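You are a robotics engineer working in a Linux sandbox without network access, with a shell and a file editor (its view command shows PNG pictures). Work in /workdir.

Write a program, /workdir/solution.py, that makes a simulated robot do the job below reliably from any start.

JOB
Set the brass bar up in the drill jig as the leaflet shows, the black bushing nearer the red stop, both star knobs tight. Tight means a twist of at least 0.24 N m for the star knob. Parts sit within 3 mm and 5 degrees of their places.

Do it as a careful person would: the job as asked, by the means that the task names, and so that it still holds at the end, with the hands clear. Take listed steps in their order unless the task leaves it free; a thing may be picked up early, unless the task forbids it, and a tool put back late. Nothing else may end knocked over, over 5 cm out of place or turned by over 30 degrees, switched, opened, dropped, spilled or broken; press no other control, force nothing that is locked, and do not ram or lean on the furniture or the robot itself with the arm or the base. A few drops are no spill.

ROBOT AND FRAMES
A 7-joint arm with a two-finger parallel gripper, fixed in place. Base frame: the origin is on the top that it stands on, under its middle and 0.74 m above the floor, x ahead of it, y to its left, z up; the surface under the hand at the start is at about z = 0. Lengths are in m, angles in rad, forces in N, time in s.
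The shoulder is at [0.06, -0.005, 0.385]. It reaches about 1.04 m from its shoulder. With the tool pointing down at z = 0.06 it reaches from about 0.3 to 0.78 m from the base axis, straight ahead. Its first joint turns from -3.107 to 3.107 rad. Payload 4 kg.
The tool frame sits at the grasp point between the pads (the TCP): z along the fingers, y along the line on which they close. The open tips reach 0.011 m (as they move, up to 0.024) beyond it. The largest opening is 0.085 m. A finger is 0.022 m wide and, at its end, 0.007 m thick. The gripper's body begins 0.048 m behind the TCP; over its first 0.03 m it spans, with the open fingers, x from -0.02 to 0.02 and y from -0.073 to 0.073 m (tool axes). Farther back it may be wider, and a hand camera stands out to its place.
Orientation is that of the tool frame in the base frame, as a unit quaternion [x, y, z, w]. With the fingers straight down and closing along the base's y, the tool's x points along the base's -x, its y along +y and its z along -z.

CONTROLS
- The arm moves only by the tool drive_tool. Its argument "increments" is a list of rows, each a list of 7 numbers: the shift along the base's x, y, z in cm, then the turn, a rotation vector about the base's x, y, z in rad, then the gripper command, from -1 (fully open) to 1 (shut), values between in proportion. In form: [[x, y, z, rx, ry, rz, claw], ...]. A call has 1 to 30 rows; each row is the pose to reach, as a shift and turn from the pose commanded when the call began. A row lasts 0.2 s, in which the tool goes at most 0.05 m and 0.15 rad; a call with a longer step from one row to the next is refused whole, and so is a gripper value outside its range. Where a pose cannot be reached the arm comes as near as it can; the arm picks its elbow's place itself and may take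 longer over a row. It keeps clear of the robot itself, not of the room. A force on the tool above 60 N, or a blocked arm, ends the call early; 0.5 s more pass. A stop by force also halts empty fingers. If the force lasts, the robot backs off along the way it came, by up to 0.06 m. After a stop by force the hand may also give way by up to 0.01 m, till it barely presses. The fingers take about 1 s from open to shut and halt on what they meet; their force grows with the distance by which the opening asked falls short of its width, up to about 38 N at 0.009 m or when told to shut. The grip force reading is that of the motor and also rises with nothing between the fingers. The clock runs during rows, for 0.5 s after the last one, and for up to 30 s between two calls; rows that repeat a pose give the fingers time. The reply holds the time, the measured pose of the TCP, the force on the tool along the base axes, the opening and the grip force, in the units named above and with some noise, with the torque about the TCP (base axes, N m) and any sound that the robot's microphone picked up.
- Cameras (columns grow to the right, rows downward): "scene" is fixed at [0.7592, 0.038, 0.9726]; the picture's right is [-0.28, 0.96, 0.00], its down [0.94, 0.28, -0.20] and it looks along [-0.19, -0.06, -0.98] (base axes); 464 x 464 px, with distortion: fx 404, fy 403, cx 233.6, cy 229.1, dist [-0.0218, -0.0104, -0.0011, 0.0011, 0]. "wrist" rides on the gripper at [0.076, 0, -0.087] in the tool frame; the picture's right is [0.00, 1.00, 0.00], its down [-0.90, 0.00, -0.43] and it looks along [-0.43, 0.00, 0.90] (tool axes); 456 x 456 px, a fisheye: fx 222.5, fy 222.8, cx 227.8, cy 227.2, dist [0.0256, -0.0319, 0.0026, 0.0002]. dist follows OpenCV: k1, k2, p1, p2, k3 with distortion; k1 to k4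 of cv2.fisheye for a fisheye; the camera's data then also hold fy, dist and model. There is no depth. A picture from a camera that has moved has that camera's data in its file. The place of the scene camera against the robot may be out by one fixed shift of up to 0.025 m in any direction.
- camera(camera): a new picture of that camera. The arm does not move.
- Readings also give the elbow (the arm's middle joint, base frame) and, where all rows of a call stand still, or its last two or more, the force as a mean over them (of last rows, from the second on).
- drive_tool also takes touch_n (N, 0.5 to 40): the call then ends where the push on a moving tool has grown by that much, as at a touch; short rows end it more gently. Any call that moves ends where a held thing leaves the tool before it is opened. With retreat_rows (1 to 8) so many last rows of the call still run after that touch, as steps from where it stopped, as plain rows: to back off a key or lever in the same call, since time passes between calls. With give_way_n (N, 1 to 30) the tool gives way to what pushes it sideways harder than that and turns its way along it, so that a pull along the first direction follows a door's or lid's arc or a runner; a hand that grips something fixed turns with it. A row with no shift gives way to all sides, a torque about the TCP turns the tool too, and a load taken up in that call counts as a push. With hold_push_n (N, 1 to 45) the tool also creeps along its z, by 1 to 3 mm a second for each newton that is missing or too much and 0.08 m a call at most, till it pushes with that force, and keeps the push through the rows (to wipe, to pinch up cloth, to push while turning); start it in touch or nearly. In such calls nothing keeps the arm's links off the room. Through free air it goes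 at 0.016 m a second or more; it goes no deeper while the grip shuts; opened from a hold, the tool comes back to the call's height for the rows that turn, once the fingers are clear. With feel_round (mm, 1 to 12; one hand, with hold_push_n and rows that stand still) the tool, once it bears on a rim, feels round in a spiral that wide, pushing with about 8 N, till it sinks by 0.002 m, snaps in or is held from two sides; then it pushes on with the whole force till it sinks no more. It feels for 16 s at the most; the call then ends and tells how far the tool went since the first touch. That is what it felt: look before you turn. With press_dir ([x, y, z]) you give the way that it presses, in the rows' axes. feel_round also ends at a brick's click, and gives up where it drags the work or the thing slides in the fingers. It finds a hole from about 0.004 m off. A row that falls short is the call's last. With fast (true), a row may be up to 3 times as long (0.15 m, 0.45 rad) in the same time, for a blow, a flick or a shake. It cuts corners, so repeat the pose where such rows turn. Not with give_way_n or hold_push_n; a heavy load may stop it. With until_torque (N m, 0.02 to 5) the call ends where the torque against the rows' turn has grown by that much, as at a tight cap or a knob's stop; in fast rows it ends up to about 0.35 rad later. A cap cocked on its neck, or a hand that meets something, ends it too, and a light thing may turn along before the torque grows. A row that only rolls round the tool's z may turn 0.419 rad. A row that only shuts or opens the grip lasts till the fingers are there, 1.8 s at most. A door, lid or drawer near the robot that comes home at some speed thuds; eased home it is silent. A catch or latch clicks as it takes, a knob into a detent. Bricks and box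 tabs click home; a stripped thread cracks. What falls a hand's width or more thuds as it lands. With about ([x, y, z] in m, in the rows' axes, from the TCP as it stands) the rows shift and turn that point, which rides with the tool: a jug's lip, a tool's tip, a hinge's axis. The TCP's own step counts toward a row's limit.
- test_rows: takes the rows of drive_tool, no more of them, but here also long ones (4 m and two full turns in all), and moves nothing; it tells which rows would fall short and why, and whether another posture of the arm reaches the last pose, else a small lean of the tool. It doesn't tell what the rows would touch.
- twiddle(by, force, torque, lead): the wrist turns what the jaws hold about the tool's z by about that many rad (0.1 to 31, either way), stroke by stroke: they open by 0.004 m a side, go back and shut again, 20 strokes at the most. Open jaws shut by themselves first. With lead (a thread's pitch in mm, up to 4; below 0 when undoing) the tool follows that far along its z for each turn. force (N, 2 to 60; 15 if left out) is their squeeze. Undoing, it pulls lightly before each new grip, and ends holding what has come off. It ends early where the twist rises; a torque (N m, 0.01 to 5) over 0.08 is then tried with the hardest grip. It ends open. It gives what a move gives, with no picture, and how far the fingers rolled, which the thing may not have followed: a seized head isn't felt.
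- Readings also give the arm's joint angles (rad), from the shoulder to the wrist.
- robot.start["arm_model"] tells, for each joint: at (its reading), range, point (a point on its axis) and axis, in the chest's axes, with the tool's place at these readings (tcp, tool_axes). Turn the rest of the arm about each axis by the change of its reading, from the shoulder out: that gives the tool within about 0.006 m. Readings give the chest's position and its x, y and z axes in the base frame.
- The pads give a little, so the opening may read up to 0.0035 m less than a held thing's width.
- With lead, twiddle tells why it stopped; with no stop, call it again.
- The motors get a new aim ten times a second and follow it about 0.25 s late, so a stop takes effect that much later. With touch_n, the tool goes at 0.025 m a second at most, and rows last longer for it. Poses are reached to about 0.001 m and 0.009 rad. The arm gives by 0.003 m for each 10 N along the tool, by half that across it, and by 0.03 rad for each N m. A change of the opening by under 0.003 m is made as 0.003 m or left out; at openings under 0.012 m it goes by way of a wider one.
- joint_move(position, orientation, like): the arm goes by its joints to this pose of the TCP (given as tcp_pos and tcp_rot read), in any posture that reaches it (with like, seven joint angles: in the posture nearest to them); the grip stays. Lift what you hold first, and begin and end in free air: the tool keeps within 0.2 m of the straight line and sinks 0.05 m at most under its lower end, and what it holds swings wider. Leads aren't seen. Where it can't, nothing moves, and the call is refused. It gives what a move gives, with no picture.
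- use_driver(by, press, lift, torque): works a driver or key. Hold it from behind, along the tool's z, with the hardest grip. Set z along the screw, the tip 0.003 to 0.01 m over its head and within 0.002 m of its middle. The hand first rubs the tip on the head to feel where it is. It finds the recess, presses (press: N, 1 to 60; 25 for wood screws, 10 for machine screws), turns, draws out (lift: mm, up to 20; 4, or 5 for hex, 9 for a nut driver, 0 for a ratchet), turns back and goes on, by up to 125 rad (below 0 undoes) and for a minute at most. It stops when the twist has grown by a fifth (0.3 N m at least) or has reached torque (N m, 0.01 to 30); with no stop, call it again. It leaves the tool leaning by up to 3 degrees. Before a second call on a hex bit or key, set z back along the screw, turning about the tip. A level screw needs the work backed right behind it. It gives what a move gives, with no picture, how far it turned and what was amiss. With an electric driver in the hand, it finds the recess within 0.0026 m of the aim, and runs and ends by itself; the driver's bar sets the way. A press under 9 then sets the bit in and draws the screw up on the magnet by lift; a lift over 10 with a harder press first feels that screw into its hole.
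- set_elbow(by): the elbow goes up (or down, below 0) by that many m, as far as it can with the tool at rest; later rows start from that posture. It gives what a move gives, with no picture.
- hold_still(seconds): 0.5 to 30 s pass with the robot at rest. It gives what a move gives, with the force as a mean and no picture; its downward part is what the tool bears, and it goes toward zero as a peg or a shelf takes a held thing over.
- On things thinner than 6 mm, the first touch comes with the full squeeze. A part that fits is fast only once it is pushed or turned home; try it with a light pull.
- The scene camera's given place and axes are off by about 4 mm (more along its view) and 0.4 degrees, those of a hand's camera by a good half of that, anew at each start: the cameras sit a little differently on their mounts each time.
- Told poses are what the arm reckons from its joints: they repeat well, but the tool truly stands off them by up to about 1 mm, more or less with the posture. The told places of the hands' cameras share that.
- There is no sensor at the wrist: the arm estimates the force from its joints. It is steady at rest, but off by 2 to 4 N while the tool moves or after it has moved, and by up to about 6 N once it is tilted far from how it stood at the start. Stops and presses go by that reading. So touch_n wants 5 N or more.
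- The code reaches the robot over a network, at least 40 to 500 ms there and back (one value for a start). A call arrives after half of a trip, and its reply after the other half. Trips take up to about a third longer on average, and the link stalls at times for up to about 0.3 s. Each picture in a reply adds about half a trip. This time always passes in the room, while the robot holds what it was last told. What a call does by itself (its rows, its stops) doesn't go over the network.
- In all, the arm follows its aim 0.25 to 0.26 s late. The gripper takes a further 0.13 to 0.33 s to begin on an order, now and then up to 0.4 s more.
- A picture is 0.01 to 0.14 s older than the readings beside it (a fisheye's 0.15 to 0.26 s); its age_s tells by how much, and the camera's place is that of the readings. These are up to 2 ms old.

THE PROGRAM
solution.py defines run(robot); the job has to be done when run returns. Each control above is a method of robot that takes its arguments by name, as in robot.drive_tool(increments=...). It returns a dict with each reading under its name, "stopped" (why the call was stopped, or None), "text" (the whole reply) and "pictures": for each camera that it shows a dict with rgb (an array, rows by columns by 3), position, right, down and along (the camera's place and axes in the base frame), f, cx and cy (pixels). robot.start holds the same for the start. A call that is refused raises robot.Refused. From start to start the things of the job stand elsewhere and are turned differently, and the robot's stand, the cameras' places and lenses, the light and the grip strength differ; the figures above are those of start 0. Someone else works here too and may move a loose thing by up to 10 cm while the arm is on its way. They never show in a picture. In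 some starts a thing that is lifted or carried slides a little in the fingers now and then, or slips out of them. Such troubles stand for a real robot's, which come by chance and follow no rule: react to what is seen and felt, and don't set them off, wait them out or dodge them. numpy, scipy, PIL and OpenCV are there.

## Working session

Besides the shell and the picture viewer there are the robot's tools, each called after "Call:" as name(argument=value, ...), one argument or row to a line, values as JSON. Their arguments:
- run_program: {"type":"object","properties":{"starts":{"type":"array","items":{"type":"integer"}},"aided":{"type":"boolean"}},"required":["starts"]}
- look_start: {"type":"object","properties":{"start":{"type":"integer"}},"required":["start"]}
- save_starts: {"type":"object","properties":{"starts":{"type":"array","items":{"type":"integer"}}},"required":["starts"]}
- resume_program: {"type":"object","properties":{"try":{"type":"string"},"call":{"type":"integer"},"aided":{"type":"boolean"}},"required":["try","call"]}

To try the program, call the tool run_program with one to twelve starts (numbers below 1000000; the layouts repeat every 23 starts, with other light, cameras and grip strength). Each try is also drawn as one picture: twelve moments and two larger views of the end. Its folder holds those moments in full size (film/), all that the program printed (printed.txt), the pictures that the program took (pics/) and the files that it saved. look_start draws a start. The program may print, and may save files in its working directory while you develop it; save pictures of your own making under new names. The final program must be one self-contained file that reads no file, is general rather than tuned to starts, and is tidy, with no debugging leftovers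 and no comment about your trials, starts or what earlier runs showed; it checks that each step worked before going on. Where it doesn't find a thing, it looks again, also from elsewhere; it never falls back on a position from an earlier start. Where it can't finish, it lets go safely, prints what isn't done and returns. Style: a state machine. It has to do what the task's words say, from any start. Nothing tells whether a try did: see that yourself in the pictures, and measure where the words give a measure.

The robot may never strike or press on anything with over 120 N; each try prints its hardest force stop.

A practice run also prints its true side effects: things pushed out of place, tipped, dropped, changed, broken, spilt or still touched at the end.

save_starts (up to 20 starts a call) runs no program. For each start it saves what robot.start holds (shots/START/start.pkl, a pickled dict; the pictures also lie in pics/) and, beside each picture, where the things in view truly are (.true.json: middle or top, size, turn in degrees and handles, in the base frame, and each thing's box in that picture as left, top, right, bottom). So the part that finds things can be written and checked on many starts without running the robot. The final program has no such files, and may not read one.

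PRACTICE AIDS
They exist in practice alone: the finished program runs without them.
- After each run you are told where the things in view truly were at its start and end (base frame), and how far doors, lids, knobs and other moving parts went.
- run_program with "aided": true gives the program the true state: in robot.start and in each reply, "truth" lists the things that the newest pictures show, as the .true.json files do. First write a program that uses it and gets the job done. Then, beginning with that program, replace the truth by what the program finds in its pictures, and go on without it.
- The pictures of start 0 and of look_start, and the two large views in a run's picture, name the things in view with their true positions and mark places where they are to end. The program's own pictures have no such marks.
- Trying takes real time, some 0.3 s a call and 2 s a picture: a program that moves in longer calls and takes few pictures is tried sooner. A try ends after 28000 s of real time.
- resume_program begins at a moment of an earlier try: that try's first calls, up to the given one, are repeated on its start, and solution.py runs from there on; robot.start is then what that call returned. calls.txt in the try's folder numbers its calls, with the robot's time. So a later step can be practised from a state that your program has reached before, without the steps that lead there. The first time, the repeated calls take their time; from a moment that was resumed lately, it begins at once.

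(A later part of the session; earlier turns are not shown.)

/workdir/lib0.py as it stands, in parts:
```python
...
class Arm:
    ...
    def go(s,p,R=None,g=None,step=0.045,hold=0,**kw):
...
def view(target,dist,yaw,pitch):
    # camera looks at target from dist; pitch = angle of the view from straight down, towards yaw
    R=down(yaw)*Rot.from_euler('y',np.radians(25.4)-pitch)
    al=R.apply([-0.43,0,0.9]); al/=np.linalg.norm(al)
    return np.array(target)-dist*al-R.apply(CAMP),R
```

Call:
run_program(
  starts=[10],
  aided=true,
)

```text
start 10: the program ran to its end; ended at 20 s after 20 calls; force stops 0; side effects: none; picture: runs/004_start10/film.png
truly, at the start (base frame, m): vee block middle [0.081, -0.262, 0.015], turned -97.0 degrees; vee block middle [0.143, -0.361, 0.021], turned -158.0 degrees; stop pin middle [0.675, -0.26, 0.034], turned 0.0 degrees; brass bar middle [0.241, -0.136, 0.01], turned -11.0 degrees; bushing plate middle [0.47, -0.372, 0.011], turned -99.0 degrees; black drill bushing middle [0.558, -0.537, 0.011], turned -166.0 degrees; gold drill bushing middle [0.733, -0.483, 0.011], turned -112.0 degrees; star knob middle [0.72, -0.318, 0.013], turned 146.0 degrees; star knob middle [0.59, -0.484, 0.013], turned -135.0 degrees; jig kit board middle [0.41, -0.3, 0.011], turned 0.0 degrees; jig base middle [0.28, -0.343, 0.045], turned 0.0 degrees; drill jig leaflet middle [0.426, 0.01, 0.133], turned 0.0 degrees
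truly, at the end (base frame, m): vee block middle [0.081, -0.262, 0.015], turned -97.0 degrees; vee block middle [0.143, -0.361, 0.021], turned -158.0 degrees; stop pin middle [0.675, -0.26, 0.034], turned 0.0 degrees; brass bar middle [0.241, -0.136, 0.01], turned -11.0 degrees; bushing plate middle [0.47, -0.372, 0.011], turned -99.0 degrees; black drill bushing middle [0.558, -0.537, 0.011], turned -166.0 degrees; gold drill bushing middle [0.733, -0.483, 0.011], turned -112.0 degrees; star knob middle [0.72, -0.318, 0.013], turned 146.0 degrees; star knob middle [0.59, -0.484, 0.013], turned -135.0 degrees; drill jig leaflet middle [0.426, 0.01, 0.133], turned 0.0 degrees; jig kit board middle [0.41, -0.3, 0.011], turned 0.0 degrees; mower starter handle middle [0.456, 0.181, 0.029], slid to -0.0 (shut 0.0, open 0.45); jig base middle [0.28, -0.343, 0.045], turned 0.0 degrees; beige work shorts middle [0.912, -0.264, 0.037], its own corners (two of the hem, then the upper outer ends) [[0.863, -0.254, 0.005], [0.869, -0.372, 0.005], [0.977, -0.386, 0.007], [1.004, -0.236, 0.007]], the middle of its top edge [0.932, -0.341, 0.005], 18% lying open; washing tub middle [0.915, -0.28, 0.05], turned -90.0 degrees
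truly, parts that move: mower starter handle slides from 0 (shut) to 450 (open) mm: -0 at the start, -0 to -0 on the way, -0 at the end; mower bail turns from 0 (shut) to 36 (open) degrees: -0 at the start, -0 to -0 on the way, -0 at the end
}, {'name': 'bushing plate', 'centre': [0.47, -0.372, 0.011], 'size': [0.058, 0.104, 0.01], 'yaw': -99.0, 'tilt': 0, 'foot_top_z': [0.006, 0.016]}, {'name': 'black drill bushing', 'centre': [0.558, -0.537, 0.011], 'size': [0.02, 0.02, 0.022], 'yaw': -166.0, 'tilt': 0, 'foot_top_z': [0.0, 0.022]}, {'name': 'gold drill bushing', 'centre': [0.733, -0.483, 0.011], 'size': [0.02, 0.02, 0.022], 'yaw': -112.0, 'tilt': 0, 'foot_top_z': [0.0, 0.022]}, {'name': 'star knob', 'centre': [0.72, -0.318, 0.013], 'size': [0.032, 0.032, 0.026], 'yaw': 146.0, 'tilt': 0, 'foot_top_z': [0.0, 0.026]}, {'name': 'star knob', 'centre': [0.59, -0.484, 0.013], 'size': [0.032, 0.032, 0.026], 'yaw': -135.0, 'tilt': 0, 'foot_top_z': [0.0, 0.026]}, {'name': 'jig kit board', 'centre': [0.41, -0.3, 0.011], 'size': [0.6, 0.25, 0.022], 'yaw': 0.0, 'tilt': 0, 'foot_top_z': [0.0, 0.022]}, {'name': 'jig base', 'centre': [0.28, -0.343, 0.045], 'size': [0.176, 0.11, 0.078], 'yaw': 0.0, 'tilt': 0, 'foot_top_z': [0.006, 0.084]}, {'name': 'drill jig leaflet', 'centre': [0.426, 0.01, 0.133], 'size': [0.42, 0.193, 0.265], 'yaw': 0.0, 'tilt': 0, 'foot_top_z': [0.0, 0.265]}]
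[ 0.426      -0.13798437  0.29704673]
time: 3.2
tcp_pos: [0.4257, -0.1382, 0.2968]
tcp_rot: [0.691, -0.691, -0.151, -0.151]
wrist_force: [-1.9, -0.9, 0.0]
ft_torque: [-0.25, -0.27, 0.02]
gripper_width: 0.0851
grip_force: 0.1
joint angles: [-0.768, 0.492, -0.195, 1.693, -0.281, 1.22, -0.857]
elbow: [0.199, -0.1408, 0.756]
joints allow a turn about the tool's z of: [2.443, -5.411]
chest position: [0.0, 0.0001, 0.385]
chest axes: [[1.0, 0.0, 0.0], [0.0, 1.0, 0.0], [0.0, 0.0, 1.0]] dict_keys(['stopped', 'text', 'time', 'tcp_pos', 'tcp_rot', 'wrist_force', 'ft_torque', 'gripper_width', 'grip_force', 'joint angles', 'elbow', "joints allow a turn about the tool's z of", 'chest position', 'chest axes', 'truth', 'pictures']) dict_keys([])
taken
None [0.3006, 0.0204, 0.2756] [0.301      0.0204774  0.27531397]
None [0.4263, 0.0207, 0.2755] [0.426      0.0204774  0.27531397]
None [0.5515, 0.0209, 0.2756] [0.551      0.0204774  0.27531397]
None [0.3003, -0.0306, 0.2072] [ 0.301      -0.0305226   0.20731397]
None [0.4262, -0.0299, 0.2072] [ 0.426      -0.0305226   0.20731397]
None [0.5502, -0.0303, 0.2067] [ 0.551      -0.0305226   0.20731397]
None [0.3004, -0.0811, 0.1394] [ 0.301      -0.0815226   0.13931397]
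None [0.4264, -0.081, 0.139] [ 0.426      -0.0815226   0.13931397]
None [0.5515, -0.0815, 0.1391] [ 0.551      -0.0815226   0.13931397]
```

```bash
cd /workdir; ls runs/004_start10 runs/004_start10/pics; cat > mont.py <<'E'
import sys,cv2,numpy as np
out=sys.argv[1];cols=int(sys.argv[2]);sc=float(sys.argv[3]);fs=sys.argv[4:]
ims=[]
for f in fs:
    im=cv2.imread(f); im=cv2.resize(im,(int(456*sc),int(456*sc)),interpolation=cv2.INTER_CUBIC)
    cv2.putText(im,f.split('/')[-1][:-4],(3,14),0,0.5,(0,255,255),1); ims.append(im)
while len(ims)%cols: ims.append(ims[0]*0)
cv2.imwrite(out,np.vstack([np.hstack(ims[i:i+cols]) for i in range(0,len(ims),cols)]))
E
python3 - <<'E'
import cv2,glob,numpy as np
fs=sorted(glob.glob('/workdir/runs/004_start10/pics/*wrist.png'))
print(fs)
ims=[cv2.resize(cv2.imread(f)[130:320,110:350],None,fx=2.7,fy=2.7,interpolation=cv2.INTER_CUBIC) for f in fs[-9:]]
cv2.imwrite('/workdir/v/a.png',np.vstack([np.hstack(ims[i:i+3]) for i in (0,3,6)]))
E
```

```text
runs/004_start10:
calls.txt
film
film.png
pics
printed.txt
solution.py

runs/004_start10/pics:
000_scene.json
000_scene.png
000_wrist.json
000_wrist.png
002_wrist.json
002_wrist.png
005_wrist.json
005_wrist.png
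007_wrist.json
007_wrist.png
009_wrist.json
009_wrist.png
012_wrist.json
012_wrist.png
014_wrist.json
014_wrist.png
016_wrist.json
016_wrist.png
019_wrist.json
019_wrist.png
021_wrist.json
021_wrist.png
023_wrist.json
023_wrist.png
['/workdir/runs/004_start10/pics/000_wrist.png', '/workdir/runs/004_start10/pics/002_wrist.png', '/workdir/runs/004_start10/pics/005_wrist.png', '/workdir/runs/004_start10/pics/007_wrist.png', '/workdir/runs/004_start10/pics/009_wrist.png', '/workdir/runs/004_start10/pics/012_wrist.png', '/workdir/runs/004_start10/pics/014_wrist.png', '/workdir/runs/004_start10/pics/016_wrist.png', '/workdir/runs/004_start10/pics/019_wrist.png', '/workdir/runs/004_start10/pics/021_wrist.png', '/workdir/runs/004_start10/pics/023_wrist.png']
```

View /workdir/v/a.png

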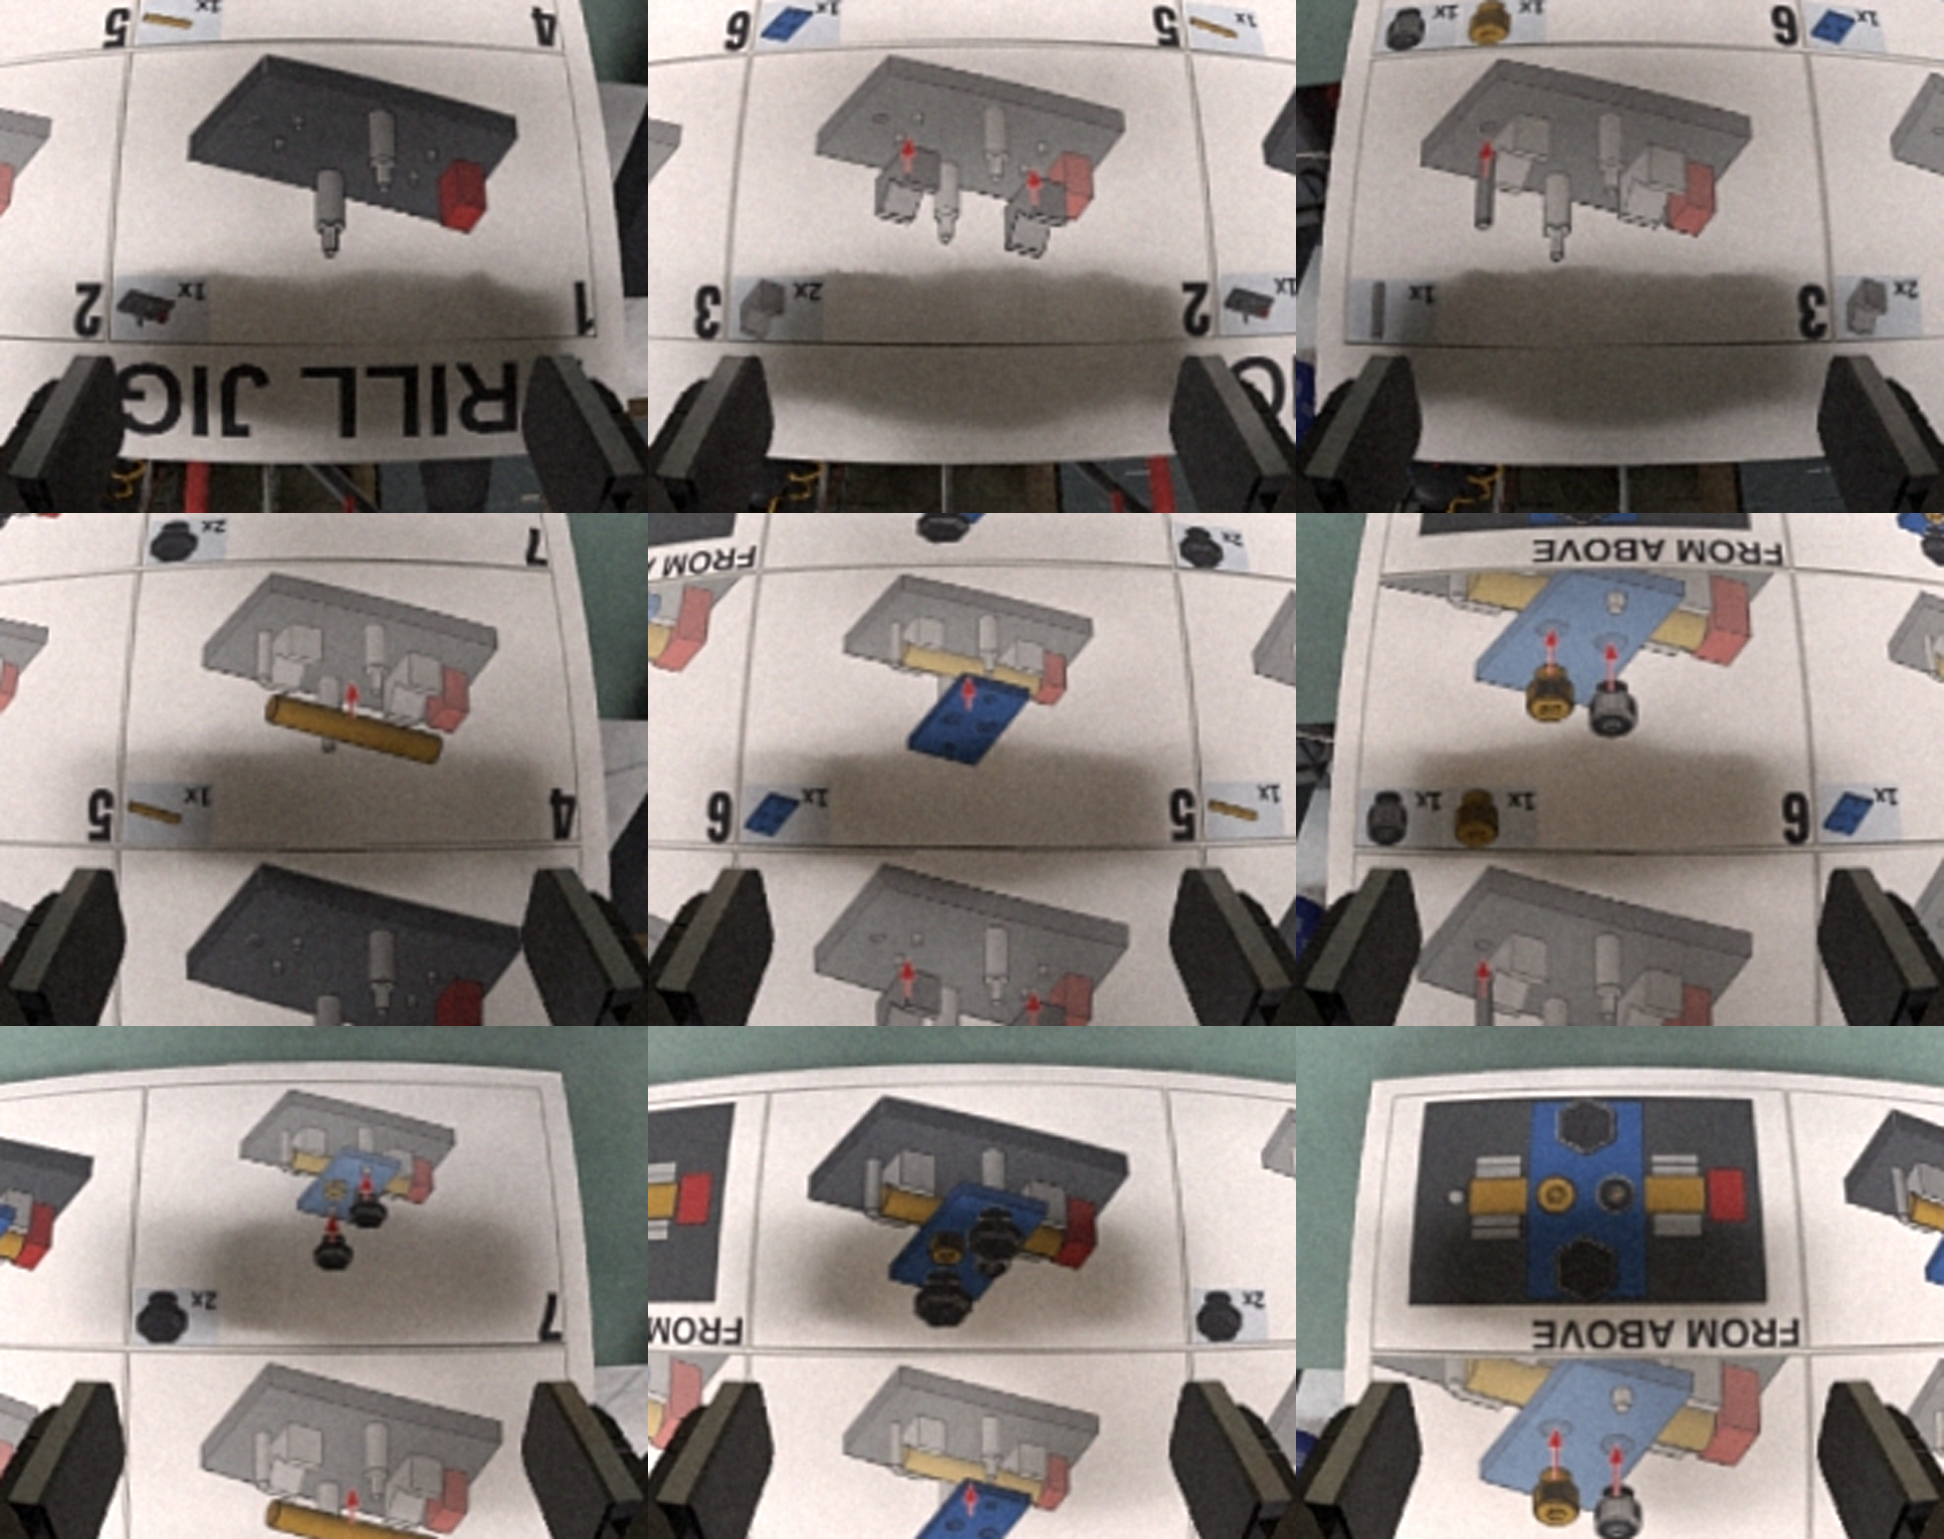

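```bash
cd /workdir; cat lib0.py > solution.py; cat >> solution.py <<'E'
def run(robot):
    a=Arm(robot)
    def look(t,d,yaw,pitch):
        p,R=view(t,d,np.radians(yaw),np.radians(pitch))
        r=a.go(p,R,hold=2); print(r['stopped'],r['tcp_pos'],p,r['joint angles'])
        robot.camera(camera='wrist')
    J=np.array([0.28,-0.343,0.03])
    look(J,0.22,0,0)
    look(J,0.19,0,25)
    look(J+[-.04,0,0],0.19,90,25)
    look(J+[.04,0,0],0.19,90,25)
    look(J+[0,0,0.02],0.17,90,55)
    look(J+[0,0,0.02],0.22,90,0)
    look(J+[0,0,0.02],0.2,170,25)
    look([0.143,-0.361,0.02],0.17,160,25)
    look([0.143,-0.361,0.02],0.17,110,45)
    look([0.143,-0.361,0.02],0.17,20,25)
    look([0.47,-0.372,0.016],0.16,0,0)
    look([0.47,-0.372,0.016],0.15,0,45)
    look([0.558,-0.537,0.011],0.14,0,25)
    look([0.558,-0.537,0.011],0.14,0,50)
    look([0.59,-0.484,0.011],0.14,0,50)
    look([0.59,-0.484,0.011],0.14,-60,60)
    look([0.675,-0.26,0.034],0.17,-20,45)
    look([0.241,-0.136,0.01],0.17,0,25)
E
```

```text
(no output)
```

Call:
run_program(
  starts=[10],
)

```text
start 10: the program ran to its end; ended at 52 s after 36 calls; force stops 0; side effects: none; picture: runs/005_start10/film.png
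truly, at the start (base frame, m): vee block middle [0.081, -0.262, 0.015], turned -97.0 degrees; vee block middle [0.143, -0.361, 0.021], turned -158.0 degrees; stop pin middle [0.675, -0.26, 0.034], turned 0.0 degrees; brass bar middle [0.241, -0.136, 0.01], turned -11.0 degrees; bushing plate middle [0.47, -0.372, 0.011], turned -99.0 degrees; black drill bushing middle [0.558, -0.537, 0.011], turned -166.0 degrees; gold drill bushing middle [0.733, -0.483, 0.011], turned -112.0 degrees; star knob middle [0.72, -0.318, 0.013], turned 146.0 degrees; star knob middle [0.59, -0.484, 0.013], turned -135.0 degrees; jig kit board middle [0.41, -0.3, 0.011], turned 0.0 degrees; jig base middle [0.28, -0.343, 0.045], turned 0.0 degrees; drill jig leaflet middle [0.426, 0.01, 0.133], turned 0.0 degrees
truly, at the end (base frame, m): vee block middle [0.081, -0.262, 0.015], turned -97.0 degrees; vee block middle [0.143, -0.361, 0.021], turned -158.0 degrees; stop pin middle [0.675, -0.26, 0.034], turned 0.0 degrees; brass bar middle [0.241, -0.136, 0.01], turned -11.0 degrees; bushing plate middle [0.47, -0.372, 0.011], turned -100.0 degrees; black drill bushing middle [0.558, -0.537, 0.011], turned -166.0 degrees; gold drill bushing middle [0.733, -0.483, 0.011], turned -112.0 degrees; star knob middle [0.72, -0.318, 0.013], turned 146.0 degrees; star knob middle [0.59, -0.484, 0.013], turned -135.0 degrees; drill jig leaflet middle [0.426, 0.01, 0.133], turned 0.0 degrees; jig base middle [0.28, -0.343, 0.045], turned 0.0 degrees; jig kit board middle [0.41, -0.3, 0.011], turned 0.0 degrees; mower starter handle middle [0.456, 0.181, 0.029], slid to -0.0 (shut 0.0, open 0.45)
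truly, parts that move: mower starter handle slides from 0 (shut) to 450 (open) mm: -0 at the start, -0 to -0 on the way, -0 at the end
None [0.3107, -0.3431, 0.1389] [ 0.31080842 -0.343       0.13881013] [-0.468, 0.88, 0.438, 1.627, -0.019, 0.998, -2.32]
None [0.2742, -0.343, 0.1146] [ 0.27468049 -0.343       0.11447692] [-0.892, 0.698, 0.169, 2.004, -0.232, 0.461, -1.908]
None [0.2403, -0.3481, 0.1148] [ 0.24       -0.34831951  0.11447692] [-1.246, 0.696, -0.216, 2.044, 0.351, 0.431, -0.812]
None [0.3206, -0.3483, 0.1147] [ 0.32       -0.34831951  0.11447692] [-1.086, 0.749, -0.234, 1.895, 0.33, 0.531, -0.946]
None [0.2798, -0.3728, 0.1091] [ 0.28       -0.37343478  0.10906721] [-1.391, 1.059, -0.408, 1.375, 0.136, 1.225, -0.552]
None [0.2805, -0.3121, 0.1589] [ 0.28       -0.31219158  0.15881013] [-0.19, 0.616, 0.677, 2.403, 0.525, -0.082, -1.391]
None [0.2892, -0.3447, 0.1436] [ 0.28942207 -0.34466136  0.14352984] [-1.484, 0.792, -0.744, 1.941, 0.798, 0.728, 0.082]
None [0.1397, -0.3599, 0.0868] [ 0.14001524 -0.35991364  0.08637109] [-1.742, 0.822, -0.541, 2.115, 0.969, 0.468, 0.089]
None [0.1502, -0.3794, 0.0838] [ 0.1497431  -0.37952651  0.08345479] [-1.595, 0.972, -0.456, 1.679, 0.475, 0.965, -0.316]
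None [0.1454, -0.3604, 0.0868] [ 0.14598476 -0.35991364  0.08637109] [-1.337, 0.731, 0.0, 2.128, 0.019, 0.279, -1.477]
None [0.5007, -0.3715, 0.0647] [ 0.50095234 -0.372       0.0648103 ] [-0.456, 1.321, 0.387, 0.768, -0.124, 1.449, -2.478]
None [0.4645, -0.3721, 0.0657] [ 0.46446052 -0.372       0.06534661] [-0.976, 0.935, -0.127, 1.742, -0.579, 0.307, -1.689]
None [0.5696, -0.5315, 0.0503] [ 0.57392004 -0.537       0.05021235] [-0.799, 1.578, 0.407, 0.052, -0.41, 1.511, -2.325]
None [0.5518, -0.5311, 0.054] [ 0.5558566  -0.537       0.05326656] [-0.922, 1.218, 0.131, 1.026, -0.721, 0.764, -1.691]
None [0.5836, -0.478, 0.0539] [ 0.5878566  -0.484       0.05326656] [-0.84, 1.169, 0.105, 1.159, -0.756, 0.651, -1.702]
None [0.581, -0.4706, 0.053] [ 0.58527483 -0.47581576  0.05225223] [-0.609, 1.1, 0.038, 1.51, -1.415, -0.216, -2.101]
None [0.6519, -0.2475, 0.0982] [ 0.65647349 -0.2532569   0.09745479] [-0.808, 1.091, -0.738, 1.522, -1.915, -0.613, -0.852]
None [0.2608, -0.1364, 0.0779] [ 0.24417631 -0.136       0.07637109] [-1.314, 1.134, -1.084, 2.531, -1.414, -0.939, -1.182]
```

```bash
cd /workdir; cat > crop.py <<'E'
import sys,cv2,numpy as np
# crop.py out cols half scale files
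out=sys.argv[1];cols=int(sys.argv[2]);h=int(sys.argv[3]);sc=float(sys.argv[4]);fs=sys.argv[5:]
ims=[]
for f in fs:
    cy=228
    if '@' in f: f,cy=f.split('@'); cy=int(cy)
    im=cv2.imread(f)[cy-h:cy+h,228-h:228+h]; im=cv2.resize(im,None,fx=sc,fy=sc,interpolation=cv2.INTER_CUBIC)
    im=(255*(im/255.)**0.7).astype(np.uint8)
    cv2.putText(im,f.split('/')[-1][:-4],(3,14),0,0.5,(0,255,255),1); ims.append(im)
while len(ims)%cols: ims.append(ims[0]*0)
cv2.imwrite(out,np.vstack([np.hstack(ims[i:i+cols]) for i in range(0,len(ims),cols)]))
E
F=($(ls runs/005_start10/pics/*wrist.png)); echo ${F[@]}; python3 crop.py v/a.png 3 130 2.4 ${F[@]:1:6}; python3 crop.py v/b.png 4 70 3.4 ${F[@]:7:12}
```

```text
runs/005_start10/pics/000_wrist.png runs/005_start10/pics/002_wrist.png runs/005_start10/pics/004_wrist.png runs/005_start10/pics/007_wrist.png runs/005_start10/pics/009_wrist.png runs/005_start10/pics/011_wrist.png runs/005_start10/pics/014_wrist.png runs/005_start10/pics/016_wrist.png runs/005_start10/pics/019_wrist.png runs/005_start10/pics/021_wrist.png runs/005_start10/pics/024_wrist.png runs/005_start10/pics/026_wrist.png runs/005_start10/pics/029_wrist.png runs/005_start10/pics/031_wrist.png runs/005_start10/pics/034_wrist.png runs/005_start10/pics/036_wrist.png runs/005_start10/pics/038_wrist.png runs/005_start10/pics/041_wrist.png runs/005_start10/pics/044_wrist.png
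```

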